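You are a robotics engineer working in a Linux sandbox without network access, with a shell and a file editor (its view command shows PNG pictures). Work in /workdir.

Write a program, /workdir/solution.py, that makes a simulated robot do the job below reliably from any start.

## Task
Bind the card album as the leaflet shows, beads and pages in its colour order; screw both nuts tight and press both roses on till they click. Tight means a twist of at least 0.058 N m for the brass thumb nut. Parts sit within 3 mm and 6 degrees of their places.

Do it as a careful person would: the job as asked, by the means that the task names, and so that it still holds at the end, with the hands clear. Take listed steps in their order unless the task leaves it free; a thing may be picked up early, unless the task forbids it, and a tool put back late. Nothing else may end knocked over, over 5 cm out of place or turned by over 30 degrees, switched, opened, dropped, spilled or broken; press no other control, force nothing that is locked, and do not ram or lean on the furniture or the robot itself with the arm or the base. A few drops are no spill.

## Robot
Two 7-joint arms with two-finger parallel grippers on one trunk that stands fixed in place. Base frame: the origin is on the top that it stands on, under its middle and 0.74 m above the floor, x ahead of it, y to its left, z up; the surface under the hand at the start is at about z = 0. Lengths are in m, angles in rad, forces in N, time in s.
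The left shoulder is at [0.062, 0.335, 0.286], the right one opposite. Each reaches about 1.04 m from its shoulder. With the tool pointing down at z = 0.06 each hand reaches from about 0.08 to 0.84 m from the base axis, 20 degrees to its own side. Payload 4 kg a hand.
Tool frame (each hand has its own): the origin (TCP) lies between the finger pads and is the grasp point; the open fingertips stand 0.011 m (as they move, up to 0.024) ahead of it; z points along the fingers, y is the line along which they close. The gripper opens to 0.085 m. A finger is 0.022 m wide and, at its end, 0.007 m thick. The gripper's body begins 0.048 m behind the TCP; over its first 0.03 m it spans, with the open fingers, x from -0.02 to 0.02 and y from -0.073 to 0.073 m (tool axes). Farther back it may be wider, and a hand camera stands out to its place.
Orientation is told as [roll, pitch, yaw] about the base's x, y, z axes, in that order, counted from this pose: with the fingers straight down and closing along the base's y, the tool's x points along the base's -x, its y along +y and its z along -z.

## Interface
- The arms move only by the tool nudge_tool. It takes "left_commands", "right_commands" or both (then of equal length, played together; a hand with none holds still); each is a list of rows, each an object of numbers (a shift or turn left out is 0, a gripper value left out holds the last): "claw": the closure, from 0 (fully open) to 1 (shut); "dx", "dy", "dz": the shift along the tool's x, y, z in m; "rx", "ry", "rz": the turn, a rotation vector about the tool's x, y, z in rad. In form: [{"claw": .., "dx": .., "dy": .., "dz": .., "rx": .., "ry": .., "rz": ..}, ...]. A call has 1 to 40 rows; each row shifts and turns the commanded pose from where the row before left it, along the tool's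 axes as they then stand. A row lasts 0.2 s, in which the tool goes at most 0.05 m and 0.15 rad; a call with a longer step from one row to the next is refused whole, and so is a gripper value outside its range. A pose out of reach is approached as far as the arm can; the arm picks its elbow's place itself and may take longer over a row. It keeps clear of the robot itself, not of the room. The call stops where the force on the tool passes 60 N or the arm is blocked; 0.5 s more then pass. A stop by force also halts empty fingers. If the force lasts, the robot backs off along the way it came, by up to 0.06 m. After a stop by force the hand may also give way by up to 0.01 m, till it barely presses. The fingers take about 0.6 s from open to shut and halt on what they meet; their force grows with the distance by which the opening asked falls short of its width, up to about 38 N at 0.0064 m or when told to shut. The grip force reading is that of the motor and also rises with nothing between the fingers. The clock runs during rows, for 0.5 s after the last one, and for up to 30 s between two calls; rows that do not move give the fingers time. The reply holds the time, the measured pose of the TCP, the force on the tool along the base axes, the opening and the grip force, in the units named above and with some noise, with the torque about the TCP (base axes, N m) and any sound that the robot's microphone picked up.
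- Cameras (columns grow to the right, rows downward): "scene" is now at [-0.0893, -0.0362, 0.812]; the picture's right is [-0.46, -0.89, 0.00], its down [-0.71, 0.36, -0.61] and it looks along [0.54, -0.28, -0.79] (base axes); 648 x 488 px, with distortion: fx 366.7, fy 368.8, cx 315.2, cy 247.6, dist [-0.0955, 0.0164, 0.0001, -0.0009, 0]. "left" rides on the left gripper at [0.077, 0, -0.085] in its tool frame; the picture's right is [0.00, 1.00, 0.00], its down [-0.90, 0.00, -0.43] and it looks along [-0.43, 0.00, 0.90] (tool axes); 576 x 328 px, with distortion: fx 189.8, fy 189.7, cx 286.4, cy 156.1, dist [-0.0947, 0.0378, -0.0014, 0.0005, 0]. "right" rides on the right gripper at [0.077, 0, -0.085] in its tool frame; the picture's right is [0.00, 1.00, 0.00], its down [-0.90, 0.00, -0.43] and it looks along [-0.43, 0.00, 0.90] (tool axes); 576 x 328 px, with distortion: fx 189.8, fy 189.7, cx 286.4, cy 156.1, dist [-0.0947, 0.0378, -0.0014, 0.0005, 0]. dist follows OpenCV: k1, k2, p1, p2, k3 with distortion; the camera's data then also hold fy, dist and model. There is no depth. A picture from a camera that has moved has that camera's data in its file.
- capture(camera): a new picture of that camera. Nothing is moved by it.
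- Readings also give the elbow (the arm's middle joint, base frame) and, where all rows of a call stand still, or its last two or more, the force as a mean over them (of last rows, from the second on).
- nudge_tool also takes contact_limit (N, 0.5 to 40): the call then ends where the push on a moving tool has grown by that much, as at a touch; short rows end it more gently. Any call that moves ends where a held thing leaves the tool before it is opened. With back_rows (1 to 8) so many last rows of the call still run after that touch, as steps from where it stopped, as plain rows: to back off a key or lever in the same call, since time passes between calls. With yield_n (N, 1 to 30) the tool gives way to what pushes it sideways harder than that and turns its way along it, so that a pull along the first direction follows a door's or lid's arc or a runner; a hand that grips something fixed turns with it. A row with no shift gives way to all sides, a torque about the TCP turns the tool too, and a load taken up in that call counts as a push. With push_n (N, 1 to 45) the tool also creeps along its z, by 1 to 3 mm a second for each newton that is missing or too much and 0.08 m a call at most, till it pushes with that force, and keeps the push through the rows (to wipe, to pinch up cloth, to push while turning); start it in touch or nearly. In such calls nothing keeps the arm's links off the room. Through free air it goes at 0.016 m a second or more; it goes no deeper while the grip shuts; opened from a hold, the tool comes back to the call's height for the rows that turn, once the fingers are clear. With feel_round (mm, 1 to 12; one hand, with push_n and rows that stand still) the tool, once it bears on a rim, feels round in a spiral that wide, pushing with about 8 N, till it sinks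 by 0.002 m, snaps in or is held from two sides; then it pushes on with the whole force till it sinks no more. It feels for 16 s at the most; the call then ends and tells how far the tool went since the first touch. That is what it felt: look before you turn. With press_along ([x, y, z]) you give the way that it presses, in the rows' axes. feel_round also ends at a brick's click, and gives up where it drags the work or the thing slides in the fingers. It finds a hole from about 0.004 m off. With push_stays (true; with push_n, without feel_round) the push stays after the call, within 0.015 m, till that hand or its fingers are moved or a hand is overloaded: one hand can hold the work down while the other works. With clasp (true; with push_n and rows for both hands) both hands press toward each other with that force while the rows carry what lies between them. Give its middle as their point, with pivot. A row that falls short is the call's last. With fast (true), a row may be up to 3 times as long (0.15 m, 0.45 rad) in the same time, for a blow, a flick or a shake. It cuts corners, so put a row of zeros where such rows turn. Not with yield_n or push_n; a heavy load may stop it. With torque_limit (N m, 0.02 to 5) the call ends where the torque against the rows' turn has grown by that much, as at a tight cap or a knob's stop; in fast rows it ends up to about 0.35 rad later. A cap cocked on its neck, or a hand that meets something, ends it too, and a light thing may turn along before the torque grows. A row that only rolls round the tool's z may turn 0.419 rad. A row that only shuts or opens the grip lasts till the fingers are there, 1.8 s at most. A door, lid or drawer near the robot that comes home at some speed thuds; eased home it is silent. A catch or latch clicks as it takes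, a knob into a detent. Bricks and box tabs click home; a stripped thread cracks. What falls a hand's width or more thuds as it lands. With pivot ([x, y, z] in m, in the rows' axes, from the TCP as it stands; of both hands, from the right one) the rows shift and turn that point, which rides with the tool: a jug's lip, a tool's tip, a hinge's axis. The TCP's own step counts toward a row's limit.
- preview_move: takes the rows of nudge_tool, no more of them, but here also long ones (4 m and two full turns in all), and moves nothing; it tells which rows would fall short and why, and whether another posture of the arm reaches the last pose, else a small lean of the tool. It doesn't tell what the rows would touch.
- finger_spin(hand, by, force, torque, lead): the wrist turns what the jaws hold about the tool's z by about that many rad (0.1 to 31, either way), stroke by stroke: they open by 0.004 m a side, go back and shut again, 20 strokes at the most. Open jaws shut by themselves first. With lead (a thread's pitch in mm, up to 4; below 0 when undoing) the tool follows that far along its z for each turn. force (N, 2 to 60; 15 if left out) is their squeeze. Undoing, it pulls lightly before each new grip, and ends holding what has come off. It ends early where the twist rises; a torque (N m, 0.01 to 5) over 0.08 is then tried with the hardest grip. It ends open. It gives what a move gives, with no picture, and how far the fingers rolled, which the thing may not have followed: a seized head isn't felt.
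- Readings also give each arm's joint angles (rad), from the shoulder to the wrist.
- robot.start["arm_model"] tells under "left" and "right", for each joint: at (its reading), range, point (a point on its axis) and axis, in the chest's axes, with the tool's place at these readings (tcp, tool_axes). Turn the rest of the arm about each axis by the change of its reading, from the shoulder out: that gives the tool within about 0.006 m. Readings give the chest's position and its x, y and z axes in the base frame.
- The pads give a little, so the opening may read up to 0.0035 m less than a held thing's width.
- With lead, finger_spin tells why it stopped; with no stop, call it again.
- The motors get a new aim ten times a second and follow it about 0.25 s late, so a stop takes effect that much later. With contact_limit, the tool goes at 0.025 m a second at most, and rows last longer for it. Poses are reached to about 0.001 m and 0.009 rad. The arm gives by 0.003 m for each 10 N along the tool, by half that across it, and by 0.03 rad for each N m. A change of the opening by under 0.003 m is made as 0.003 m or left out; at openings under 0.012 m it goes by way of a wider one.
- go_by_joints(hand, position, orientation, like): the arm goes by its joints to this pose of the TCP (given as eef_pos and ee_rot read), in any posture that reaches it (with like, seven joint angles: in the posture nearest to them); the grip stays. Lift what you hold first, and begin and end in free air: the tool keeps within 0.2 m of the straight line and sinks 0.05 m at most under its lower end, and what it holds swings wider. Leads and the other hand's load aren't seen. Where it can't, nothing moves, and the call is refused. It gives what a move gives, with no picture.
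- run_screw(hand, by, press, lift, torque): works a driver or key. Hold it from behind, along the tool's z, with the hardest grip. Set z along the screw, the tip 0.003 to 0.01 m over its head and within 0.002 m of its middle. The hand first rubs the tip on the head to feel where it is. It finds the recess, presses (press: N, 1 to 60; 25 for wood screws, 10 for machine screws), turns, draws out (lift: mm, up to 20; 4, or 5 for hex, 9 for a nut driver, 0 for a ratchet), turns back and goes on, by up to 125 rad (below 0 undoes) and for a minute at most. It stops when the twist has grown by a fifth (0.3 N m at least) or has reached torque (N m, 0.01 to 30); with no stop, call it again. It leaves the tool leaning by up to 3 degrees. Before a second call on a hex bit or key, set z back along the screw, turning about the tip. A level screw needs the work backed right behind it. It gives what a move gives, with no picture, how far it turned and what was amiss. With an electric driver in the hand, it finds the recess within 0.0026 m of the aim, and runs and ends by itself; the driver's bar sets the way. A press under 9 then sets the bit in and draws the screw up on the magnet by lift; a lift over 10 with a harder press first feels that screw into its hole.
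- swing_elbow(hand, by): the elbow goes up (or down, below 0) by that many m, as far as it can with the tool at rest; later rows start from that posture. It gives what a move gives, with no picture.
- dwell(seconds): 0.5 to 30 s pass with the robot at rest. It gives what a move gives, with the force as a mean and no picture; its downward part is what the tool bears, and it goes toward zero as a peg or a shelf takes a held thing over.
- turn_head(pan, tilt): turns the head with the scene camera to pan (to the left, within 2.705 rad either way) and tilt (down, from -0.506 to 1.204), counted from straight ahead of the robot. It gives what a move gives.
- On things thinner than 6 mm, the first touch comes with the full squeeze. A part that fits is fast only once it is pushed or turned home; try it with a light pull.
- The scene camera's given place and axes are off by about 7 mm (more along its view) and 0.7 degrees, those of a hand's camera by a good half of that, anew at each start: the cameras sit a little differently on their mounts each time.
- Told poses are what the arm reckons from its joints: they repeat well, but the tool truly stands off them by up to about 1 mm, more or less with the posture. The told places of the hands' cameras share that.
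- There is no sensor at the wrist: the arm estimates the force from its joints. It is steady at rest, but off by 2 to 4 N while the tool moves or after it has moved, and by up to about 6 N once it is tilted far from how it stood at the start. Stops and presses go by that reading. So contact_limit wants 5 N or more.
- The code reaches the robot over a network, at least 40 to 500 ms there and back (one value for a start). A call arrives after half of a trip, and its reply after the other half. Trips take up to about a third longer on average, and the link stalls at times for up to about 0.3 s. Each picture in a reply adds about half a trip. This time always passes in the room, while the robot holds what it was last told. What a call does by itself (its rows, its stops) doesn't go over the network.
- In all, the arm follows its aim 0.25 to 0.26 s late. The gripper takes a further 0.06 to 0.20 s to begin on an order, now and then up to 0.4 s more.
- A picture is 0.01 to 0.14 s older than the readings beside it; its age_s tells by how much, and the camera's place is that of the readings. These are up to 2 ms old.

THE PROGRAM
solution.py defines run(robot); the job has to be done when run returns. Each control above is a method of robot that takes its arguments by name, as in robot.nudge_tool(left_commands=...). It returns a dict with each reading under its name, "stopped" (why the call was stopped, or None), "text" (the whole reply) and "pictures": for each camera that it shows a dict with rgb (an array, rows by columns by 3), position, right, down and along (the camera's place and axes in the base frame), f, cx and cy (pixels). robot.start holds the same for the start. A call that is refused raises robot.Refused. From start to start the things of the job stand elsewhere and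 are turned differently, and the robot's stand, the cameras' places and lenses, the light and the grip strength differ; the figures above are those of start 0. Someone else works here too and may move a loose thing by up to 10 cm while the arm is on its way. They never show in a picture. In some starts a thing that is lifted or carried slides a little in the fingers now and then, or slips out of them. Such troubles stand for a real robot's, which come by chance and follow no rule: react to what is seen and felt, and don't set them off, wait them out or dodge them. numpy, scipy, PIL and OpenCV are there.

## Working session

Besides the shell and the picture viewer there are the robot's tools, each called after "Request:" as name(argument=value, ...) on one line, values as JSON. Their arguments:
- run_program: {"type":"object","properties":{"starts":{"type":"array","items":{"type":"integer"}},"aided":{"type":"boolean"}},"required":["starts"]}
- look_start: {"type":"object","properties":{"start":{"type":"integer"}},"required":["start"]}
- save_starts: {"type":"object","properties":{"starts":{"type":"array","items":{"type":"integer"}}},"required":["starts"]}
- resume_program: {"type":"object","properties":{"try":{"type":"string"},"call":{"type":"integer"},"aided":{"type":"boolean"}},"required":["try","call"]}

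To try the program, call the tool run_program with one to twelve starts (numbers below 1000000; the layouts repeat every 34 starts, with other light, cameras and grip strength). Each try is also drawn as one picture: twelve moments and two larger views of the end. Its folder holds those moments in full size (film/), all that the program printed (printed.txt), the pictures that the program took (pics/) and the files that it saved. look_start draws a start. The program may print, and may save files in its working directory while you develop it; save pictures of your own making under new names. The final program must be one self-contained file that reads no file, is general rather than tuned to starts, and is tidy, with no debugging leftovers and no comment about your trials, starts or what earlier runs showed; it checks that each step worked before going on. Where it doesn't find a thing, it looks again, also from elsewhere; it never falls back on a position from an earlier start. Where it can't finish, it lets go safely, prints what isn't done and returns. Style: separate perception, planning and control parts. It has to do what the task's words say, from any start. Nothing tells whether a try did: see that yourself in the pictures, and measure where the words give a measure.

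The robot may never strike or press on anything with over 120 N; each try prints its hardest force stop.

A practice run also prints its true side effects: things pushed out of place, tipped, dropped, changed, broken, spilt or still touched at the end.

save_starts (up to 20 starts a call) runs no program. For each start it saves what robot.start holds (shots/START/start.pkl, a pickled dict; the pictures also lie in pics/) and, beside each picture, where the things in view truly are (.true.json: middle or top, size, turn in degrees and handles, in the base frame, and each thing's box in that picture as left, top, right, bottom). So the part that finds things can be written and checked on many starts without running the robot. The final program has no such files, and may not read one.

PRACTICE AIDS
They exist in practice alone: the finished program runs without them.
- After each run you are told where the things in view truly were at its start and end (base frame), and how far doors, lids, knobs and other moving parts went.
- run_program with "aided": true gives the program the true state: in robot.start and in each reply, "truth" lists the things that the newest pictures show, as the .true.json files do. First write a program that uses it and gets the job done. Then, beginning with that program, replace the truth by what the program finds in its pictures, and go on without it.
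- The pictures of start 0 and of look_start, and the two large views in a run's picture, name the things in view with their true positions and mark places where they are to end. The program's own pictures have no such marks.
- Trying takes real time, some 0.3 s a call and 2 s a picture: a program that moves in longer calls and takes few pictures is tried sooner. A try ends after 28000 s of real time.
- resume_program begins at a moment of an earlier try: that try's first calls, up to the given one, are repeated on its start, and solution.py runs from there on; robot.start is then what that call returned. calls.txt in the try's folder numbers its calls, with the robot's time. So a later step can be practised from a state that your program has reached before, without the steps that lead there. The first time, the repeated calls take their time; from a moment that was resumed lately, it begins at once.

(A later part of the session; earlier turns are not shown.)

```bash
cd /workdir; cat src/d_boards.py src/e_parts.py
```

```text
# ======================================================================================
# Perception: boards, and the camera's place on the hand
# ======================================================================================

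WORK_AREA = np.array([[0.08, -0.46], [1.04, 0.08]])


@dataclass(eq=False)
class Thing:
    kind: str
    pose: Pose
    score: float = 1.0

    @property
    def shape(self):
        return SHAPES[self.kind]

    @property
    def handle(self):
        """The round piece that the fingers take, and its pose."""
        if isinstance(self.shape, Round):
            return self.shape, self.pose
        return KNOB, self.pose @ Pose(BUTTON + self.shape.height * Z)

    @property
    def middle(self):
        return self.pose(Z * self.shape.height / 2)

    def bodies(self, margin):
        """Convex bodies that together enclose it, each a set of points; the first is the handle."""
        if isinstance(self.shape, Round):
            return [self.pose(prism(np.zeros(3), self.shape.radius + margin, self.shape.height))]
        top, tiles = self.shape.height, 1 if self.pose.tilt < 0.03 else 8
        xs, ys = (np.linspace(-half, half, tiles + 1) for half in BOARD_HALF + margin)
        bodies = [prism(BUTTON, BUTTON_RADIUS + margin, top + BUTTON_HEIGHT)]
        bodies += [lattice(xs[i:i + 2], ys[j:j + 2], [0, top]) for i in range(tiles) for j in range(tiles)]
        if self.kind == "back cover":
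            bodies += [prism(post, POST_RADIUS + margin, POST_TOP) for post in POSTS]
        if self.kind == "front cover":
            bodies += [prism(stud, STUD_RADIUS + margin, top + STUD_HEIGHT) for stud in STUDS]
        return [self.pose(body) for body in bodies]


class GroundMap:
    """A picture laid out flat on a level plane; rows run along x, columns along y."""

    def __init__(self, view, height, cell, steepest=1.0):
        camera = view.camera.p
        radius = (camera[2] - height) * np.tan(steepest)
        low, high = np.clip([camera[:2] - radius, camera[:2] + radius], *WORK_AREA)
        xs, ys = (np.arange(a, max(b, a + 2 * cell), cell) for a, b in zip(low, high))
        self.eye, self.cell = camera, cell
        self.points = lattice(xs, ys, [height]).reshape(len(xs), len(ys), 3).astype(np.float32)
        pixels = view.project(self.points)
        self.rgb = view.sample(view.rgb, pixels)
        self.seen = (view.sample(view.clear, pixels) > 0) & (
            np.linalg.norm(self.points[..., :2] - camera[:2], axis=-1) < radius)

    def behind(self, bodies):
        """The mask of the cells in which these convex bodies, each a set of points, would show."""
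        mask = np.zeros(self.seen.shape, np.uint8)
        origin = self.points[0, 0]
        for points in bodies:
            rays = points - self.eye
            flat = self.eye + rays * (origin[2] - self.eye[2]) / np.minimum(rays[:, 2:], -0.01)
            cells = np.round((flat - origin)[:, [1, 0]] / self.cell).astype(np.int32)
            cv2.fillConvexPoly(mask, cv2.convexHull(cells), 1)
        return mask > 0


def peaks(score, least, apart):
    """The indices of the local maxima over a least score, the best first."""
    found = np.argwhere((score >= cv2.dilate(score, np.ones((apart, apart)))) & (score > least))
    return [tuple(index) for index in found[np.argsort(-score[tuple(found.T)])]]


def square_candidates(view, height, cell=0.002):
    """Level poses, up to quarter turns, at which edges form a square of a board's size."""
    ground = GroundMap(view, height, cell, steepest=1.15)
    dx, dy = (cv2.Sobel(ground.rgb, cv2.CV_32F, *order, scale=0.125) for order in ((0, 1), (1, 0)))
    seen = cv2.erode(ground.seen.astype(np.uint8), np.ones((3, 3)), borderValue=0) > 0
    energy = (dx * dx + dy * dy).sum(2) + 1e-3
    half, size = BOARD_HALF.mean() / cell, int(np.linalg.norm(BOARD_HALF) / cell) + 2
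    yaws = np.radians(np.arange(0, 90, 3))
    scores = np.zeros((len(yaws),) + seen.shape, np.float32)
    for score, yaw in zip(scores, yaws):
        for angle in (yaw, yaw + np.pi / 2):
            c, s = np.cos(angle), np.sin(angle)
            across = ((c * dx + s * dy) ** 2).sum(2)
            edge = np.sqrt(across / (across + EDGE_CONTRAST**2)) * (across / energy) ** 4
            edge = np.where(seen, cv2.dilate(edge.astype(np.float32), np.ones((2, 2))) - 0.3, 0)
            sides = lattice([-half, half], np.linspace(-half, half, 80)) @ [[c, s], [-s, c]]
            kernel = np.zeros((2 * size + 1,) * 2, np.float32)
            np.add.at(kernel, tuple(np.round(sides + size).astype(int).T), 0.5 / len(sides))
            score += cv2.filter2D(edge.astype(np.float32), -1, kernel, borderType=cv2.BORDER_CONSTANT)
    return [Pose.level(*ground.points[index], yaws[scores[:, index[0], index[1]].argmax()])
            for index in peaks(scores.max(0), 0.15, 15)[:8]]


def best_shift(view, shape, pose, shifts):
    """Of the given shifts of a pose, the one that the picture bears out best, with its score."""
    points, _, normals, share = view.outline(shape, pose)
    if share < 0.4:
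        return 0.0, pose
    scores = view.edge_support(view.project(pose(points) + shifts[:, None]), normals).mean(1)
    return scores.max(), pose.shifted(shifts[scores.argmax()])


def boards_by_margin(view, pose):
    """Which boards have a margin of the colour seen at this pose."""
    points = pose(lattice(np.linspace(-0.058, -0.036, 4), np.linspace(-0.054, 0.054, 16), [PAGE.height]))
    seen = view.sees(points)
    if seen.sum() < 8:
        return []
    shade = chroma(np.median(view.colours(points)[seen], 0))
    name = min(SHADES, key=lambda name: np.linalg.norm(shade - SHADES[name]))
    return [kind for kind in SHAPES if kind.endswith(name) and np.linalg.norm(shade - SHADES[name]) < 0.25]


def fit_board(view, board):
    """A board with its tilt; one side of it may rest on another thing."""
    shape, eye, seen = board.shape, view.camera.p, board.pose
    corners = lattice(*zip(-BOARD_HALF, BOARD_HALF), [0.0])
    shifts = lattice(*[np.linspace(-0.009, 0.009, 13)] * 2, [0.0])
    guesses = []
    for way, tilt in itertools.product(ring(1.0, count=12), (0.06, 0.12, 0.18, 0.25)):
        axes = turn(Z * seen.yaw) @ turn(way * tilt)
        place = along_ray(eye, seen.p, MAT_TOP - (corners @ axes[2]).min())
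        guesses.append(best_shift(view, shape, Pose(place, axes), shifts))
    poses = [fit_pose([view], shape, seen, slack(0.003, 0.001, 0.03, 0.03))]
    poses += [fit_pose([view], shape, pose, slack(0.003, 0.002, 0.03, 0.03), (3, 2, 1.5))
              for _, pose in sorted(guesses, key=lambda guess: -guess[0])[:3]]
    fits = [Thing(board.kind, pose, support([view], shape, pose)) for pose in poses]
    return max(fits, key=lambda fit: fit.score + 0.02 * (fit is fits[0]))


def find_boards(view, ground=MAT_TOP, least=0.62):
    """The pages and covers in a picture that lie about level at this height, with a score of at least so much."""
    shifts = lattice(*[np.linspace(-0.009, 0.009, 13)] * 2, [0.0])
    boards = []
    for square in square_candidates(view, ground + PAGE.height):
        guesses = []
        for quarter in range(4):
            pose = square.at_height(ground) @ Pose.level(0, 0, 0, quarter * np.pi / 2)
            for kind in boards_by_margin(view, pose):
                guesses.append((*best_shift(view, SHAPES[kind], pose, shifts), kind))
        guesses.sort(key=lambda guess: -guess[0])
        for score, pose, kind in guesses[:3]:
            if score > max(0.3, 0.7 * guesses[0][0]):
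                pose = fit_pose([view], SHAPES[kind], pose, slack(0.005, 0.003, 0.03, 0.05), (3, 2))
                boards.append(Thing(kind, pose, support([view], SHAPES[kind], pose)))
    return distinct([board for board in boards if board.score > least], 0.07)


def distinct(things, apart):
    """Of things that stand at one place, only the best."""
    kept = []
    for thing in sorted(things, key=lambda thing: -thing.score):
        if all(np.linalg.norm((thing.middle - other.middle)[:2]) > apart for other in kept):
            kept.append(thing)
    return kept


def calibrate(views):
    """Corrects the camera's place in pictures of the mat; returns the correction and the boards."""
    sightings = [(view, board) for view in views for board in find_boards(view)]
    if not sightings:
        return np.zeros(6), []
    seen_from = [view.camera.inverse() @ board.pose for view, board in sightings]
    mount = calibrate_mount(sightings)
    for view in views:
        view.remount(mount)
    boards = distinct([Thing(board.kind, view.camera @ pose, board.score - steepness(view, board.middle))
                       for (view, board), pose in zip(sightings, seen_from)], 0.05)
    for board in boards:
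        board.pose = fit_pose([view for view, seen in sightings if nearest(boards, seen.middle) is board], board.shape,
                              Pose.level(*board.pose.p[:2], MAT_TOP, board.pose.yaw),
                              slack(0.003, 0.0002, 0.002, 0.02), (3, 2, 1.5))
    return mount, boards


def calibrate_mount(sightings):
    """The camera's error of place that makes all sightings (view, board) of each board agree."""
    boards = distinct([board for _, board in sightings], 0.02)
    owners = [int(np.argmin([np.linalg.norm(board.pose.p - other.pose.p) for other in boards]))
              for _, board in sightings]
    spread = np.r_[0.004, 0.004, 0.007, [0.007] * 3, np.tile(slack(0.01, 0.0003, 0.003, 0.03), len(boards))]
    for index, board in enumerate(boards):
        if board.kind.endswith("page"):
            spread[6 * index + 8:6 * index + 11] = 0.001, 0.03, 0.03

    def poses(x):
        for view, _ in sightings:
            view.remount(x[:6])
        level = [Pose.level(*board.pose.p[:2], MAT_TOP, board.pose.yaw) for board in boards]
        placed = [pose.adjusted(step) for pose, step in zip(level, x[6:].reshape(-1, 6))]
        return [placed[owner] for owner in owners]

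    matches = [EdgeMatch(view, board.shape, board.pose, 1.5) for view, board in sightings]
    x = np.zeros(len(spread))
    for tolerance in (20.0, 3.0, 0.8):
        for match in matches:
            match.tolerance = tolerance
        x = solve(lambda x: np.hstack([match.misfit(pose) for match, pose in zip(matches, poses(x))]), spread, x)
    return x[:6]


# ======================================================================================
# Perception: mat, leaflet and small parts
# ======================================================================================

SHEET_LEAN, SHEET_HALF_WIDTH, SHEET_LENGTH = 0.52, 0.215, 0.33
PANEL_COLUMNS, PANEL_ROWS = np.linspace(-0.207, 0.207, 6), np.linspace(0.277, 0.007, 4)
DARK_GRAIN = np.array([0.025, -0.025])  # from the wood's usual shade to the middle of its range
PRINTED_HUES = {"yellow page": 48, "green page": 110, "blue page": 210, "purple page": 275}


def disc(radius):
    return cv2.getStructuringElement(cv2.MORPH_ELLIPSE, (2 * radius + 1,) * 2)


@dataclass(frozen=True)
class Table:
    """The mat, the table's right edge, and the colours of both."""

    mat: Pose
    mat_half: np.ndarray
    right_edge: float
    shades: tuple

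    def off_mat(self, points):
        return outside_rectangle(self.mat.inverse()(points), self.mat_half)

    def ground(self, points):
        return np.where(self.off_mat(points) < 0, MAT_TOP, 0.0)

    def strangeness(self, rgb):
        """How far colours are from those of the mat and the bare top."""
        shade = chroma(rgb)
        return np.minimum(*(np.linalg.norm(shade - known, axis=-1) for known in self.shades))


def find_table(views, boards):
    grounds = [GroundMap(view, MAT_TOP, 0.0015, steepest=0.9) for view in views]
    bodies = [body for board in boards for body in board.bodies(0.004)]
    points, shades = [], []
    for ground in grounds:
        shade = chroma(ground.rgb)
        green = (shade[..., 0] < -0.1) & (shade[..., 1] < 0) & ground.seen & ~ground.behind(bodies)
        green = cv2.morphologyEx(green.astype(np.uint8), cv2.MORPH_OPEN, np.ones((9, 9))) > 0
        points.append(ground.points[green])
        shades.append(shade[green])
    if sum(map(len, points)) < 10000:
        return None
    centre, size, degrees = cv2.minAreaRect(np.vstack(points)[:, :2].copy())
    quarters = int(np.round(degrees / 90))
    mat, half = Pose.level(*centre, 0.0, np.radians(degrees - 90 * quarters)), np.roll(size, quarters) / 2 + 0.001

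    def colours_along(points):
        return np.median(np.vstack([view.colours(points)[view.sees(points)] for view in views]), 0)

    xs = np.linspace(-0.3, 0.3, 80)
    wood = chroma(colours_along(mat(lattice(xs, [-half[1] - 0.008, half[1] + 0.008], [0.0]))))
    ys = centre[1] - half[1] - np.arange(0.008, 0.07, 0.002)
    profile = np.array([colours_along(lattice(centre[0] + xs, [y], [0.0])).sum() for y in ys])
    edge = ys[1:-1][np.argmax(profile[:-2] - profile[2:])]
    return Table(mat, half, edge, (np.median(np.vstack(shades), 0), wood + DARK_GRAIN))


def on_sheet(across, up):
    """Points of the leaflet's sheet, in a level frame at the middle of its lower edge."""
    return lattice(across, up) @ [[1, 0, 0], [0, np.sin(SHEET_LEAN), np.cos(SHEET_LEAN)]]


def find_leaflet(view, table):
    """The pose at which the lines between the leaflet's panels fall on dark lines of the picture."""
    grey = view.rgb.mean(2)
    darkness = 1 - grey / (cv2.morphologyEx(grey, cv2.MORPH_CLOSE, np.ones((5, 5))) + 1)
    lines = np.minimum(darkness / 0.08, 1) * view.clear
    grid = np.vstack([on_sheet(PANEL_COLUMNS, np.linspace(0.015, 0.27, 18)),
                      on_sheet(np.linspace(-0.2, 0.2, 28), PANEL_ROWS)])
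    beside = np.vstack([on_sheet(PANEL_COLUMNS[[0, -1]] + [-0.004, 0.004], np.linspace(0.015, 0.27, 18)),
                        on_sheet(np.linspace(-0.2, 0.2, 28), PANEL_ROWS[1:] + 0.005)])
    best, score = table.mat.shifted(Y * (table.mat_half[1] + 0.04)), 0.0
    for along, across, spin, step in ((0.2, 0.05, 0.12, 0.003), (0.004, 0.004, 0.02, 0.001)):
        shifts = lattice(np.arange(-along, along, step), np.arange(-across, across, step), [0.0])
        centre, score = best, -1.0
        for yaw in np.arange(-spin, spin, 5 * step):
            pose = centre @ Pose.level(0, 0, 0, yaw)
            on, off = (view.sample(lines, view.project(np.float32(pose(points) + shifts[:, None])))
                       .mean(1) for points in (grid, beside))
            if (on - off).max() > score:
                best, score = pose.shifted(shifts[(on - off).argmax()]), (on - off).max()
    return best, score


def read_leaflet(view, leaflet):
    """The beads and pages of panels 2 to 10, from the lowest up, or None if they are unclear."""

    def patch(number, across, down):
        row, column = divmod(number - 1, 5)
        return view.colours(leaflet(on_sheet(PANEL_COLUMNS[column] + np.linspace(*across, 30),
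                                             PANEL_ROWS[row] - np.linspace(*down, 30))))

    order = []
    for number in range(2, 11):
        paper = np.median(patch(number, (0.025, 0.045), (0.005, 0.018)), 0)
        if number % 2 == 0:
            redness = np.median(chroma(200 * patch(number, (0.065, 0.076), (0.005, 0.015)) / paper)[:, 0])
            order.append("pink bead" if redness > 0.35 else "white bead" if abs(redness) < 0.2 else None)
        else:
            colours = 200 * patch(number, (0.008, 0.03), (0.028, 0.052)) / paper
            hue, saturation, _ = cv2.cvtColor(np.float32([colours]), cv2.COLOR_RGB2HSV)[0].T
            hue = np.radians(hue[saturation >= np.percentile(saturation, 75)])
            order.append(max(PRINTED_HUES, key=lambda name: np.cos(hue - np.radians(PRINTED_HUES[name])).sum()))
    return order if None not in order and sorted(order[1::2]) == sorted(PRINTED_HUES) else None


def name_part(colours, radius, width):
    """What a patch of these colours and this size is; glare may have bleached most of it."""
    red, blue = chroma(colours).T
    if np.percentile(blue, 35) < -0.38:
        return "nut"
    if np.percentile(red + blue, 97) > 0.06 and radius < 0.014:
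        return "pink bead"
    return "rose" if width > 0.0245 else "white bead"


def name_bead(view, pose):
    """A bead's name by the colour of its flank, which glare leaves alone."""
    normals = ring(1.0) @ pose.R.T
    normals = normals[np.argsort(-normals @ (view.camera.p - pose.p))[:6]]
    points = np.vstack([pose(Z * share * BEAD.height) + BEAD.radius * normals for share in (0.4, 0.55, 0.7)])
    note("flank", np.median(chroma(view.colours(points)), 0))
    return "pink bead" if np.median(chroma(view.colours(points)).sum(1)) > 0.12 else "white bead"


def find_parts(view, table, covered, cell=0.001, reach=24):
    """The beads, nuts and roses in a picture, each taken to lie flat; none are sought behind covered."""
    ground = GroundMap(view, 0.012, cell, steepest=0.95)
    bare = ground.seen & ~ground.behind(covered)
    strange = (table.strangeness(ground.rgb) > 0.15) & bare & (ground.rgb.max(2) > 25)
    solid = cv2.morphologyEx(binary_fill_holes(strange).astype(np.uint8), cv2.MORPH_OPEN, disc(3))
    depth = cv2.GaussianBlur(cv2.distanceTransform(solid, cv2.DIST_L2, 5), (0, 0), 1) * cell
    patches = cv2.connectedComponents(solid)[1]
    parts = []
    for index in peaks(depth, 0.0035, 15):
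        window = tuple(slice(max(0, i - reach), i + reach + 1) for i in index)
        points, colours = ground.points[window], ground.rgb[window]
        radius = depth[index] + cell
        beyond = np.linalg.norm(points - ground.points[index], axis=2) - radius
        patch = (beyond < 0.005) & (patches[window] == patches[index])
        area, own = patch.sum() * cell**2, colours[patch & strange[window]]
        whole = ground.seen[window][beyond < 0.002].all() and 0 < min(index)
        if area < 0.00011 or radius > 0.018 or not whole or nearest(parts, ground.points[index], 0.014):
            continue
        around = chroma(colours[(np.abs(beyond - 0.007) < 0.002) & ground.seen[window]])
        if np.mean(np.linalg.norm(around - np.median(chroma(own), 0), axis=1) < 0.07) < 0.25:
            centre = points[patch].mean(0)
            width = np.ptp(points[patch] @ unit(np.cross(centre - ground.eye, Z))) + cell
            parts.append(Thing(name_part(own, radius, width), Pose.level(*centre[:2], table.ground(centre)),
                               1 / np.linalg.norm(centre - ground.eye)))
    return parts


def find_on_board(view, board, kind, fitted):
    """The likeliest small part of this kind that lies flat on a board, beside its button and the fitted things."""
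    shape = SHAPES[kind]
    taken = np.array([board.handle[1].p] + [thing.middle for thing in fitted if isinstance(thing.shape, Round)])
    shifts = lattice(*[np.linspace(-0.012, 0.012, 21)] * 2, [0.0]) @ board.pose.R.T
    guesses = []
    for tile in lattice(*[np.linspace(-0.048, 0.048, 5)] * 2, [board.shape.height]):
        pose = board.pose @ Pose(tile)
        free = np.linalg.norm((pose.p + shifts[:, None] - taken)[..., :2], axis=2).min(1) > shape.radius + 0.006
        guesses += [best_shift(view, shape, pose, shifts[free])] if free.any() else []
    poses = [fit_pose([view], shape, pose, slack(0.002, 0.001, 0, 0), (2.5, 1.5))
             for _, pose in sorted(guesses, key=lambda guess: -guess[0])[:3]]
    return max((Thing(kind, pose, support([view], shape, pose)) for pose in poses), key=lambda part: part.score)


def resting_pose(shape, axis, seen_at, eye, table):
    """The pose of a round part that rests with this axis, its middle on the eye's ray through seen_at."""
    sine = np.linalg.norm(axis[:2])
    ground = MAT_TOP if table.off_mat(seen_at) < (-0.004 if sine else 0.004) else 0.0
    middle = along_ray(eye, seen_at, ground + shape.radius * sine + shape.height / 2 * abs(axis[2]))
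    return Pose(middle - axis * shape.height / 2, turn_onto(Z, axis) if sine or axis[2] > 0 else turn(X * np.pi))


def tipped_axes(place, table):
    """The axes that a round part may have there if it is on its rim, or leaning on the mat."""
    ways = ring(1.0, count=12) @ table.mat.R.T
    axes = list(ways)
    if -0.004 < table.off_mat(place) < 0.016:
        outward = max(ways[::3], key=lambda way: table.off_mat(place + 0.005 * way))
        axes += [np.sin(tilt) * outward + np.cos(tilt) * Z for tilt in np.radians([15, 25, 35, 45, 55, 70])]
    return axes


def socket_credit(view, shape, pose):
    """Where the pose turns a socket to the camera: above 0 if the picture is dark there, below 0 if it isn't."""
    if not shape.socket or unit(view.camera.p - pose.p) @ pose.R[:, 2] > -0.5:
        return 0.0
    inside, around = (view.colours(pose(ring(share * shape.socket))).mean(1) for share in (0.5, 2.0))
    return np.clip(2 * (0.68 - np.percentile(inside, 25) / np.median(around)), -0.3, 0.2)


def fit_part(view, part, table, expected=Z):
    """A round part with its axis, from a close picture; a nut or rose on its rim tends to the expected one."""
    shape, shifts = part.shape, lattice(*[np.linspace(-0.0045, 0.0045, 9)] * 2, [0.0])
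    patch = view.silhouette(part.bodies(0.006)) & (table.strangeness(view.rgb) > 0.15)

    def likeness(pose):
        own = view.silhouette([pose(shape.hull())])
        overlap = (own & patch).sum() / max(1, (own | patch).sum())
        return overlap / 2 + 0.08 * bool(shape.socket) * min(0.0, pose.R[:2, 2] @ expected[:2])

    def guess(axis):
        return best_shift(view, shape, resting_pose(shape, axis, part.middle, view.camera.p, table), shifts)

    def fitted(pose, tilt):
        return fit_pose([view], shape, pose, slack(0.003, 0.0003, tilt, 0), (2.5, 1.5))

    def credit(pose):
        edges, middle = support([view], shape, pose), pose(Z * shape.height / 2)
        score = edges + likeness(pose) + socket_credit(view, shape, pose)
        if pose.tilt > 0.01:
            return score
        gap = table.off_mat(middle) - shape.radius
        if middle[2] < (MAT_TOP + shape.height) / 2 and gap < 0.002:
            return score - 0.3 * (gap < -0.002)  # it would touch the mat's edge, or stand in it
        if shape is ROSE and edges < 0.72 and steepness(view, middle) < 0.55:
            return score - 0.15  # from above, a level rose shows a crisp circle
        return score + 0.08

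    level = [guess(axis)[1] for axis in ([Z, -Z] if shape.socket else [Z])]
    tipped = sorted(map(guess, tipped_axes(part.middle, table)), key=lambda guess: -guess[0] - likeness(guess[1]))
    return Thing(part.kind, max([fitted(pose, 0.0) for pose in level] + [fitted(pose, 0.1) for _, pose in tipped[:3]],
                                key=credit))
```

```bash
cd /workdir; cat src/f_scene.py src/g_kinematics.py src/h_planner.py
```

```text
# ======================================================================================
# Perception: what is known of the scene
# ======================================================================================


@dataclass
class Album:
    """The back cover, and what has been put on it with poses in its frame."""

    pose: Pose
    fitted: list = field(default_factory=list)

    def things(self):
        return [Thing("back cover", self.pose)] + [Thing(thing.kind, self.pose @ thing.pose) for thing in self.fitted]

    def top(self):
        """The uppermost board, in the album's frame."""
        boards = [thing for thing in self.fitted if isinstance(thing.shape, Board)]
        return boards[-1] if boards else Thing("back cover", Pose(np.zeros(3)))

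    def level(self):
        return self.top().pose.p[2] + self.top().shape.height

    def posts(self):
        return Posts(min(0.03, POST_TOP - self.level() - 0.003))

    def caps(self):
        """The bodies of its nuts and roses, which hide the posts and studs."""
        return [body for thing in self.things() if thing.kind in ("nut", "rose") for body in thing.bodies(0.002)]

    def seat(self, kind, index):
        """Where the first or second thing of a kind goes next, in the album's frame."""
        if isinstance(SHAPES[kind], Board):
            return Pose(Z * (self.level() + BEAD.height))
        return Pose((STUDS if kind == "rose" else POSTS)[index] + Z * self.level())

    def locate(self, view):
        """Finds the album anew by its uppermost board and its posts; returns whether it did."""
        top, view = self.top(), view.without(self.caps())
        expected = self.pose @ top.pose
        pose = fit_pose([view], top.shape, expected, slack(0.003, 0.001, 0.02, 0.03))
        if support([view], top.shape, pose) < 0.6:
            pose = next((board.pose for board in find_boards(view, expected.p[2]) if board.kind == top.kind), None)
            if pose is None:
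                return False
        if np.linalg.norm((pose(POSTS) - expected(POSTS))[:, :2], axis=1).max() > 0.0015:
            self.pose = Pose.level(*pose.p[:2], MAT_TOP, pose.yaw)
        self.refine(view, self.posts())
        return True

    def is_seated(self, view, thing, rise=0.003):
        """Whether the picture shows a fitted thing at its place, or at most so much higher."""
        place = self.pose @ thing.pose
        tilt = 0.02 * isinstance(thing.shape, Board)
        pose = fit_pose([view], thing.shape, place, slack(0.001, 0.002, tilt, tilt))
        error = place.inverse() @ pose
        note("seated", thing.kind, error.p * 1e3, rotation_vector(error.R) * 1e3, support([view], thing.shape, pose))
        return (support([view], thing.shape, pose) > 0.45 and np.linalg.norm(error.p[:2]) < 0.003
                and error.p[2] < rise and np.linalg.norm(rotation_vector(error.R)) < 0.1)

    def refine(self, view, pins):
        """Corrects the pose by the posts or a stud; returns whether they could be made out."""
        pose = fit_pose([view], pins, self.pose, slack(0.001, 0.0001, 0, 0.01), (3, 2, 1.5))
        seen = support([view], pins, pose) > 0.35
        if seen:
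            self.pose = pose.at_height(MAT_TOP)
        return seen

    def is_in_place(self, view):
        """Whether the picture shows the uppermost board where it is thought to be."""
        top = self.top()
        pose = fit_pose([view], top.shape, self.pose @ top.pose, slack(0.0005, 0.0005, 0.005, 0.005), (1.5,))
        return support([view], top.shape, pose) > 0.55


@dataclass
class Scene:
    table: Table
    leaflet: Pose
    album: Album
    loose: list

    def open_boards(self):
        """The boards whose tops lie open: the album's uppermost and the loose ones."""
        top = self.album.top()
        return [Thing(top.kind, self.album.pose @ top.pose)] + [
            thing for thing in self.loose if isinstance(thing.shape, Board)]

    def covered(self):
        """Convex bodies behind which no small part can be made out."""
        boards = [thing for thing in self.loose if isinstance(thing.shape, Board)]
        bodies = [body for thing in boards + self.album.things() for body in thing.bodies(0.003)]
        (x, y), width = BOARD_HALF + 0.003, SHEET_HALF_WIDTH + 0.005
        return bodies + [self.album.pose(lattice([-x, x], [-y, y], [0, self.album.level()])),
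                         self.leaflet(np.vstack([lattice([-width, width], [-0.003, 0.3], [0.0]),
                                                 on_sheet([-width, width], [0.2])])),
                         lattice([0, 1.2], [-1, self.table.right_edge + 0.002], [0.0]),
                         lattice([-0.2, 0.115], [-1, 1], [0.0])]

    def notice(self, view):
        """Brings the loose things that this picture shows up to date."""
        self.notice_boards(view)
        covered = self.covered()
        found = find_parts(view, self.table, covered)
        for thing in found:
            if thing.kind == "white bead" and self.album.top().kind == "front cover":
                thing.kind = "rose"  # no beads are left by then
        for thing in [thing for thing in self.loose if isinstance(thing.shape, Round)]:
            twin = nearest(found, thing.middle, 0.012)
            if twin and {twin.kind, thing.kind} == {"pink bead", "white bead"}:
                twin.kind = thing.kind = "pink bead"
            if twin and twin.score < 0.9 * thing.score:
                found.remove(twin)
            elif twin or in_plain_sight(view, thing.middle, 0.02, covered):
                self.loose.remove(thing)
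        self.loose += found

    def notice_boards(self, view, search=False):
        for board in [thing for thing in self.loose if isinstance(thing.shape, Board)]:
            if view.outline(board.shape, board.pose)[3] > 0.55 and steepness(view, board.middle) < 0.9:
                pose = fit_pose([view], board.shape, board.pose, slack(0.002, 0.0005, 0.005, 0.02), (3, 2))
                if support([view], board.shape, pose) < 0.55:
                    self.loose.remove(board)
                    search = True
        bound = [thing.kind for thing in self.album.things()]
        for board in find_boards(view, least=0.4) if search else []:
            if np.linalg.norm((board.pose.p - self.album.pose.p)[:2]) > 0.06 and board.kind not in bound:
                fit = fit_board(view, board)
                if board.score > 0.62 or fit.score > 0.75:
                    self.loose = [thing for thing in self.loose if thing.kind != fit.kind] + [fit]


def nearest(things, place, within=np.inf):
    distances = [np.linalg.norm((thing.middle - place)[:2]) for thing in things]
    return things[int(np.argmin(distances))] if things and min(distances) < within else None


def steepness(view, point):
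    """The angle from the vertical at which the camera sees a point."""
    return np.arccos(unit(view.camera.p - point)[2])


def in_plain_sight(view, point, radius, covered):
    ground = GroundMap(view, point[2], 0.004, steepest=0.85)
    around = np.linalg.norm(ground.points - point, axis=2)
    bare = ~ground.behind(covered)
    return around.min() < 0.004 and ground.seen[around < radius].all() and bare[around < 0.004].all()


def fit_held(view, held):
    """A thing in the fingers, with its pose in the tool frame; it may have slid or turned between the pads."""
    shape, guess = held.shape, view.tool @ held.pose
    if isinstance(shape, Round):
        poses = [fit_pose([view], shape, guess, slack(0.0006, 0.0007, 0, 0), (3, 2, 1.5))]
    else:
        poses = [fit_pose([view], shape, guess, slack(0.002, 0.002, 0.05, 0.03), (5, 3, 2, 1.5))]
    if support([view], shape, poses[0]) < (0.7 if isinstance(shape, Board) else 0.3):
        pivot = view.tool @ Pose(held.handle[1](Z * held.handle[0].shoulder / 2))
        shifts = lattice(np.linspace(-0.006, 0.006, 9), [0.0], np.linspace(-0.003, 0.006, 7)) @ view.tool.R.T
        swings = [best_shift(view, shape, pivot @ Pose(np.zeros(3), turn(Y * angle)) @ pivot.inverse() @ guess, shifts)
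                  for angle in np.linspace(-0.6, 0.6, 41)]
        poses.append(fit_pose([view], shape, max(swings, key=lambda swing: swing[0])[1],
                              slack(0.001, 0.001, 0.03, 0.03), (3, 2, 1.5)))
    return max((Thing(held.kind, view.tool.inverse() @ pose, support([view], shape, pose)) for pose in poses),
               key=lambda fit: fit.score)


# ======================================================================================
# Planning: the arm's joints
# ======================================================================================

SWIVEL = 0.7  # how far the elbow stands outward from straight up
ROW_SHIFT, ROW_TURN = 0.045, 0.14


class Kinematics:
    def __init__(self, start, side):
        model = start["arm_model"][side]
        chest = Pose(np.array(start["chest position"]), np.array(start["chest axes"]).T)
        self.zero, self.limits = np.array(model["at"]), np.array(model["range"])
        self.points, self.axes = chest(model["point"]), unit(np.array(model["axis"]) @ chest.R.T)
        self.tool = chest @ Pose(np.array(model["tcp"]), np.array(model["tool_axes"]).T)
        self.shoulder = self.points[1]
        self.wrist_in_tool = self.tool.inverse()(self.points[5]) * Z

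    def forward(self, joints):
        """The tool's pose, and each joint's place and axis."""
        R, p, places, axes = np.eye(3), np.zeros(3), [], []
        for point, axis, angle in zip(self.points, self.axes, joints - self.zero):
            places.append(R @ point + p)
            axes.append(R @ axis)
            R = R @ turn(axis * angle)
            p = places[-1] - R @ point
        return Pose(p, R) @ self.tool, np.array(places), np.array(axes)

    def swivel(self, joints):
        places = self.forward(joints)[1]
        line = unit(places[5] - places[1])
        up, elbow = unit(Z - line[2] * line), places[3] - places[1]
        return np.arctan2(elbow @ np.cross(line, up), elbow @ up)

    def inverse(self, goal, joints, swivel=None):
        """The nearest joint angles that reach the goal, or None."""
        for _ in range(30):
            pose, places, axes = self.forward(joints)
            error = np.r_[goal.p - pose.p, 0.3 * cv2.Rodrigues(goal.R @ pose.R.T)[0][:, 0]]
            slopes = np.hstack([np.cross(axes, pose.p - places), 0.3 * axes]).T
            if swivel is not None:
                now = self.swivel(joints)
                nudged = [self.swivel(joints + nudge) for nudge in 1e-4 * np.eye(7)]
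                slopes = np.vstack([slopes, 0.1 * (np.array(nudged) - now) / 1e-4])
                error = np.r_[error, 0.1 * (swivel - now)]
            if np.abs(error).max() < 5e-4:
                return joints
            step = slopes.T @ np.linalg.solve(slopes @ slopes.T + 1e-4 * np.eye(len(error)), error)
            joints = joints + step * min(1.0, 0.4 / np.abs(step).max())
        return None

    def follow(self, poses, joints):
        """The joint angles after these poses, or None where one is out of reach or near a stop."""
        spare = np.minimum(0.1, np.abs(self.limits - joints[:, None]).min(1) - 0.03)
        for pose in poses:
            joints = self.inverse(pose, joints)
            if joints is None or np.any(np.abs(joints - self.limits.mean(1)) > np.ptp(self.limits, axis=1) / 2 - spare):
                return None
        return joints

    def reaches(self, places, axes, farthest=0.715):
        """Whether the wrist is at an easy distance with the TCP at these places and lifted from them."""
        wrist = places + axes @ self.wrist_in_tool - self.shoulder
        lifted = wrist + (TRAVEL_HEIGHT - places[..., 2:]) * Z
        near, far = np.sort([np.linalg.norm(wrist, axis=-1), np.linalg.norm(lifted, axis=-1)], axis=0)
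        return (near > 0.27) & (far < farthest) & (np.linalg.norm(wrist[..., :2], axis=-1) > 0.25)


def lean_and_yaw(axes):
    """Tool axes as a lean, given as a rotation vector, followed by a turn about the vertical."""
    lean = turn_onto(-Z, axes[:, 2])
    yaw = Pose(np.zeros(3), lean.T @ axes @ TOOL_DOWN).yaw
    return rotation_vector(lean) @ turn(Z * yaw), yaw


def line(start, goal, extra_turns=0, step=ROW_SHIFT):
    """Poses a row apart, straight from start to goal; the yaw takes the short way plus whole turns."""
    (lean, yaw), (goal_lean, goal_yaw) = lean_and_yaw(start.R), lean_and_yaw(goal.R)
    spin = wrap(goal_yaw - yaw) + 2 * np.pi * extra_turns
    rows = max(np.linalg.norm(goal.p - start.p) / step, (abs(spin) + np.linalg.norm(goal_lean - lean)) / ROW_TURN)
    return [Pose(start.p + share * (goal.p - start.p),
                 turn(Z * (yaw + share * spin)) @ turn(lean + share * (goal_lean - lean)) @ TOOL_DOWN)
            for share in np.linspace(0, 1, int(np.ceil(rows - 1e-6)) + 1)[1:]]


# ======================================================================================
# Planning: clearance, routes, grasps and places to set things down
# ======================================================================================

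TRAVEL_HEIGHT = 0.13  # of the TCP; a held thing then clears the posts
HUB = np.array([0.48, -0.25, 0.28])  # of the TCP, where the arm has room to change its posture
USUAL_POSTURE = np.array([-0.5, 0.6, -1.5, 2.1, 0.65, 1.1, 1.8])
YAWS = np.radians(np.arange(0, 360, 10))
SPINS = np.radians([0, 15, -15, 30, -30])  # of the hand against the album, with the posts in sight
LEANS = np.radians([0, 10, -10, 20, -20, 30, -30, 40, 50, 58])
SIDE_LEANS = np.radians([0, 15, -15, 30, -30, 40, -40, 45, -45, 50, -50])


class Relief:
    """The height of whatever stands on the table, in cells of a millimetre."""

    CORNER, CELLS = np.array([0.0, -0.56]), np.array([1150, 900])

    def __init__(self, scene, bodies, beside_leaflet=0.01):
        self.heights = np.zeros(self.CELLS, np.float32)
        (x, y), width = scene.table.mat_half + 0.001, SHEET_HALF_WIDTH + beside_leaflet
        fixed = [scene.table.mat(corners_of(-x, x, -y, y, MAT_TOP))]
        for height in np.arange(0.008, SHEET_LENGTH * np.cos(SHEET_LEAN) + 0.008, 0.008):
            front = (height - 0.008) * np.tan(SHEET_LEAN) - 0.002
            fixed.append(scene.leaflet(corners_of(-width, width, front, 0.3, height)))
        for body in sorted(fixed + bodies, key=lambda body: body[:, 2].max()):
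            outline = cv2.convexHull(np.ascontiguousarray(self.cells(body)[:, ::-1]))
            cv2.fillConvexPoly(self.heights, outline, float(body[:, 2].max()))

    def cells(self, points):
        return ((points[..., :2] - self.CORNER) * 1000 + 0.5).astype(np.int32)

    def clearance(self, points):
        """How far a set of points, along the last axis but one, could sink."""
        i, j = np.moveaxis(np.clip(self.cells(points), 0, self.CELLS - 1), -1, 0)
        return (points[..., 2] - self.heights[i, j]).min(-1)


def box_surface(low, high, spacing):
    points = lattice(*[np.linspace(a, b, int((b - a) / spacing) + 2) for a, b in zip(low, high)])
    return points[(np.isclose(points, low) | np.isclose(points, high)).any(1)]


@functools.lru_cache(maxsize=None)
def hand_points(opening, margin=0.002):
    """Points all over the hand, grown sideways by the margin."""
    grow = np.array([margin, margin, 0.0])
    boxes = [*finger_boxes(opening), *WRIST_BOXES]
    spacings = [0.007, 0.012, 0.02, 0.03] * 2 + [0.03, 0.05, 0.07, 0.035]
    return np.vstack([box_surface(low - grow, high + grow, spacing)
                      for (low, high), spacing in zip(boxes, spacings)]).astype(np.float32)


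def underside(shape, margin=0.0):
    """Points of a thing's underside."""
    if isinstance(shape, Round):
        return np.vstack([prism(np.zeros(3), shape.radius + margin, shape.height), np.zeros(3)])
    return lattice(*[np.linspace(-half, half, 13) for half in BOARD_HALF + margin], [0.0])


def jaw_opening(shape):
    """The opening with which the fingers come down round a thing."""
    return round(2 * (shape if isinstance(shape, Round) else KNOB).radius + 0.012, 3)


def centred(thing):
    """A thing in the tool frame, once the shutting fingers have squared it up between them."""
    shape, handle = thing.handle
    middle, axis = handle(Z * shape.shoulder / 2), handle.R[:, 2]
    squared = unit(axis * [1, 0, 1]) if abs(axis[1]) < 0.6 else Y * np.sign(axis[1])
    return Thing(thing.kind, Pose(middle * [1, 0, 1], turn_onto(axis, squared)) @ thing.pose.shifted(-middle))


def landing_cost(thing, tilt):
    """How far from ready a round part is once it is let go with its axis at this angle from upright."""
    if thing.shape is BEAD:
        tilt = min(tilt, np.pi - tilt)
    if tilt < 0.8:
        return tilt**2
    return 1.5 if abs(tilt - np.pi / 2) < 0.13 else 4.0


def landings(thing, axis_in_tool, lean):
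    """The leans at which to set down a thing that was taken with this lean, as (cost, lean), the best first."""
    is_board = isinstance(thing.shape, Board)
    ends = lean + np.linspace(-0.2, 0.2, 21) if is_board else LEANS
    tilts = [np.arccos(np.clip((tool_axes(0, end) @ axis_in_tool)[2], -1, 1)) for end in ends]
    return sorted((landing_cost(thing, tilt) + 0.1 * abs(end) * (not is_board), end) for tilt, end in zip(tilts, ends))


def viewpoint(axes, target, height=TRAVEL_HEIGHT, upward=0.0):
    """The tool's pose from which the target shows that many rad above the middle of the picture."""
    sight = axes @ turn(Y * (upward - 0.445)) @ Z
    camera_height = height + (axes @ CAMERA_IN_TOOL)[2]
    return Pose(target + sight * (camera_height - target[2]) / sight[2] - axes @ CAMERA_IN_TOOL, axes)


class Planner:
    def __init__(self, kinematics, scene):
        self.kinematics, self.scene = kinematics, scene

    def relief(self, target, beside_leaflet=0.01):
        """The relief of the scene with this thing in it, less its handle."""
        others = [thing for thing in self.scene.loose + self.scene.album.things() if thing is not target]
        bodies = [body for thing in others for body in thing.bodies(0.001)] + target.bodies(0.001)[1:]
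        return Relief(self.scene, bodies, beside_leaflet)

    def route(self, start, joints, goal, load=np.zeros((0, 3))):
        """Poses that lead up, across and down to the goal with the joints at the end, or None."""
        points = np.vstack([hand_points(0.04), load])
        relief = Relief(self.scene, [body for thing in self.scene.album.things() for body in thing.bodies(0.005)])
        high_start, high_goal = (pose.at_height(max(pose.p[2], TRAVEL_HEIGHT)) for pose in (start, goal))
        least = min(0.012, relief.clearance(np.array([high_start(points), high_goal(points)])).min() - 0.002)
        middle = self.scene.table.mat.p[1]
        aside = [pose.shifted(Y * min(0.0, middle - pose.p[1])) for pose in (high_start, high_goal)]
        hub = np.array([0.5, middle, TRAVEL_HEIGHT])
        spin = wrap(lean_and_yaw(goal.R)[1] - lean_and_yaw(start.R)[1])
        turns = sorted((-1, 0, 1), key=lambda extra: abs(spin + 2 * np.pi * extra))
        for extra in [extra for extra in turns if abs(joints[6] + spin + 2 * np.pi * extra) < 4.6]:
            for leave, arrive in ((high_start, high_goal), aside, (Pose(hub, start.R), Pose(hub, goal.R))):
                across = line(high_start, leave) + line(leave, arrive, extra) + line(arrive, high_goal)
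                poses = line(start, high_start) + across + line(high_goal, goal)
                if all(relief.clearance(pose(points)) > least for pose in across):
                    end = self.kinematics.follow(poses, joints)
                    if end is not None:
                        return poses, end
        return None

    def way_back(self, joints):
        """Postures that lead clear of the leaflet to the usual one at the hub, or none."""
        usual = self.kinematics.inverse(Pose(HUB, TOOL_DOWN), USUAL_POSTURE, SWIVEL)
        usual[6] = np.clip(joints[6], -2.4, 2.4)
        relief, points = Relief(self.scene, []), hand_points(0.04)
        if any(relief.clearance(self.kinematics.forward(posture)[0](points)) < 0.08
               for posture in np.linspace(joints, usual, 20)):
            return []
        return np.linspace(joints, usual, int(np.abs(usual - joints).max()) + 2)[1:]

    def grasps(self, thing, yaws, leans, near_yaw, barely=False):
        """Poses of the tool that take the thing, if barely then by the very tips; the best first, with their leans."""
        handle, pose = thing.handle
        spare, least_hold = (0.0005, 0.05) if barely else (0.0025, 0.2)
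        relief, opening = self.relief(thing), jaw_opening(thing.shape)
        core = pose(np.linspace(0.05, 0.95, 8)[:, None] * Z * handle.shoulder)
        middle, tip = core.mean(0), fingertip(2 * handle.radius)
        tight = np.vstack([hand_points(opening), hand_points(round(2 * handle.radius, 3))[:80]])
        loose = hand_points(opening, 0.006)
        found = []
        for yaw, lean in itertools.product(yaws, leans):
            axes = tool_axes(yaw, lean)
            if not self.kinematics.reaches(middle - tip * axes[:, 2], axes):
                continue
            offsets = np.arange(-0.009, 0.0091, 0.003)
            places = middle - tip * axes[:, 2] + offsets[:, None] * tool_axes(yaw)[:, 0]
            room = relief.clearance(places[:, None] + tight @ axes.T) - spare
            sink = np.minimum(room, 0.008)
            places[:, 2] -= sink
            local = (core - places[:, None]) @ axes
            inside = np.minimum(0.011 - np.abs(local[..., 0]), tip - local[..., 2])
            hold = np.clip(inside / 0.004, 0, 1).mean(1)
            cramped = relief.clearance(places[:, None] + loose @ axes.T) < 0
            costs = 2 * (1 - hold) + 0.5 * cramped + 12 * np.abs(offsets)
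            best = np.argmin(np.where(hold > least_hold, costs, np.inf))
            if hold[best] > least_hold:
                axis = pose.R[:, 2] @ axes
                cost = costs[best] + 0.8 * abs(lean) + 0.6 * abs(axis[1]) + 0.08 * abs(wrap(yaw - near_yaw))
                found.append((cost + landings(thing, axis, lean)[0][0], Pose(places[best], axes), lean))
        return [grasp[1:] for grasp in sorted(found, key=lambda grasp: grasp[0])]

    def slides(self, part):
        """Shifts that slide a round part over free ground to where it can be taken, the best first."""
        table, relief = self.scene.table, self.relief(part)
        ground = table.ground(part.middle)
        foot = ring(part.shape.radius + 0.003, part.middle * [1, 1, 0] + ground * Z)
        found = []
        for way, length in itertools.product(ring(1.0, count=24), (0.04, 0.06, 0.08, 0.1)):
            path = foot + np.linspace(0.01, length, 10)[:, None, None] * way
            if (relief.clearance(path).min() > -0.001 and np.all(table.ground(path) == ground)
                    and path[..., 1].min() > table.right_edge + 0.005):
                moved = Thing(part.kind, Pose.level(*path[-1].mean(0)))
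                grasps = self.grasps(moved, YAWS, LEANS, 0.0)
                found += [(100 * length - min(len(grasps), 30), way * length)] if grasps else []
        return [shift for _, shift in sorted(found, key=lambda slide: slide[0])]

    def presses(self, part, shift):
        """Poses of the shut hand with a fingertip on the part, from which it can go by the shift; upright first."""
        relief, hand = self.relief(part, beside_leaflet=0.001), hand_points(0.0)
        top = np.r_[part.middle[:2], part.pose(part.shape.hull())[:, 2].max()]
        for lean, off_middle, yaw in itertools.product(SIDE_LEANS, (0, 0.006, -0.006), np.radians(range(0, 360, 2))):
            axes = tool_axes(yaw) @ turn(X * lean)
            tip = axes @ [off_middle, 0.007 * np.sign(lean), fingertip(0.0)]
            places = top - tip + np.linspace(0, 1, 6)[:, None] * shift
            if (self.kinematics.reaches(places, axes, farthest=0.725).all()
                    and relief.clearance(places[:, None] + hand @ axes.T).min() > 0.003):
                yield Pose(places[0], axes)

    def is_easy_to_take(self, thing):
        """Whether the hand could come down squarely on a board that lies so."""
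        if isinstance(thing.shape, Round):
            return True
        flat = Thing(thing.kind, Pose.level(*thing.pose.p[:2], MAT_TOP, thing.pose.yaw))
        return len(self.grasps(flat, flat.pose.yaw + SPINS, [0.0], 0.0)) >= 3

    def parkings(self, thing, in_hand, lean, start, reserved=(), ignoring=()):
        """Poses of the tool that set the thing down on free mat in easy reach, the best first."""
        table, is_board = self.scene.table, isinstance(thing.shape, Board)
        others = [other for other in self.scene.loose if other is not thing and other not in ignoring]
        bodies = [body for other in others + list(reserved) + self.scene.album.things() for body in other.bodies(0.002)]
        relief = Relief(self.scene, bodies)
        spots = table.mat(lattice(*[np.arange(0.025 - half, half - 0.025, 0.012) for half in table.mat_half], [0.0]))
        spots = spots[self.kinematics.reaches(spots * 1.0, TOOL_DOWN)
                      & (np.abs(np.linalg.norm((spots - self.kinematics.shoulder)[:, :2], axis=1) - 0.49) < 0.19)]
        held = Thing(thing.kind, in_hand)
        handle = held.handle[1](Z * held.handle[0].height / 2)
        footprint = in_hand(underside(thing.shape, 0.003))
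        around = ring(0.022, count=16) * (thing.shape.radius / 0.022 + 0.9) if not is_board else np.zeros((1, 3))
        hand = hand_points(jaw_opening(thing.shape))
        found = []
        for yaw in YAWS[::2]:
            axes = tool_axes(yaw, lean)
            lowest = (np.vstack([in_hand(underside(thing.shape)), hand]) @ axes.T)[:, 2].min()
            places = spots - axes @ handle * [1, 1, 0] + Z * (MAT_TOP - lowest)
            places = places[self.kinematics.reaches(places, axes)]
            room = np.vstack([footprint @ axes.T, around + axes @ handle]) * [1, 1, 0] + lowest * Z
            places = places[relief.clearance(places[:, None] + room.astype(np.float32)) > -0.001]
            if is_board:
                places = places[table.off_mat(places + axes @ in_hand.p) < -0.03]
            overhang = np.maximum(table.off_mat(places[:, None] + room[::6]), 0).max(1)
            costs = (np.linalg.norm(places - start.p, axis=1) + 10 * overhang
                     + 0.1 * abs(wrap(yaw - lean_and_yaw(start.R)[1])))
            found += [(costs[index], Pose(places[index], axes)) for index in np.argsort(costs)[:40]]
        return (pose for _, pose in sorted(found, key=lambda parking: parking[0])
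                if relief.clearance(pose(hand)) > -0.001)
```

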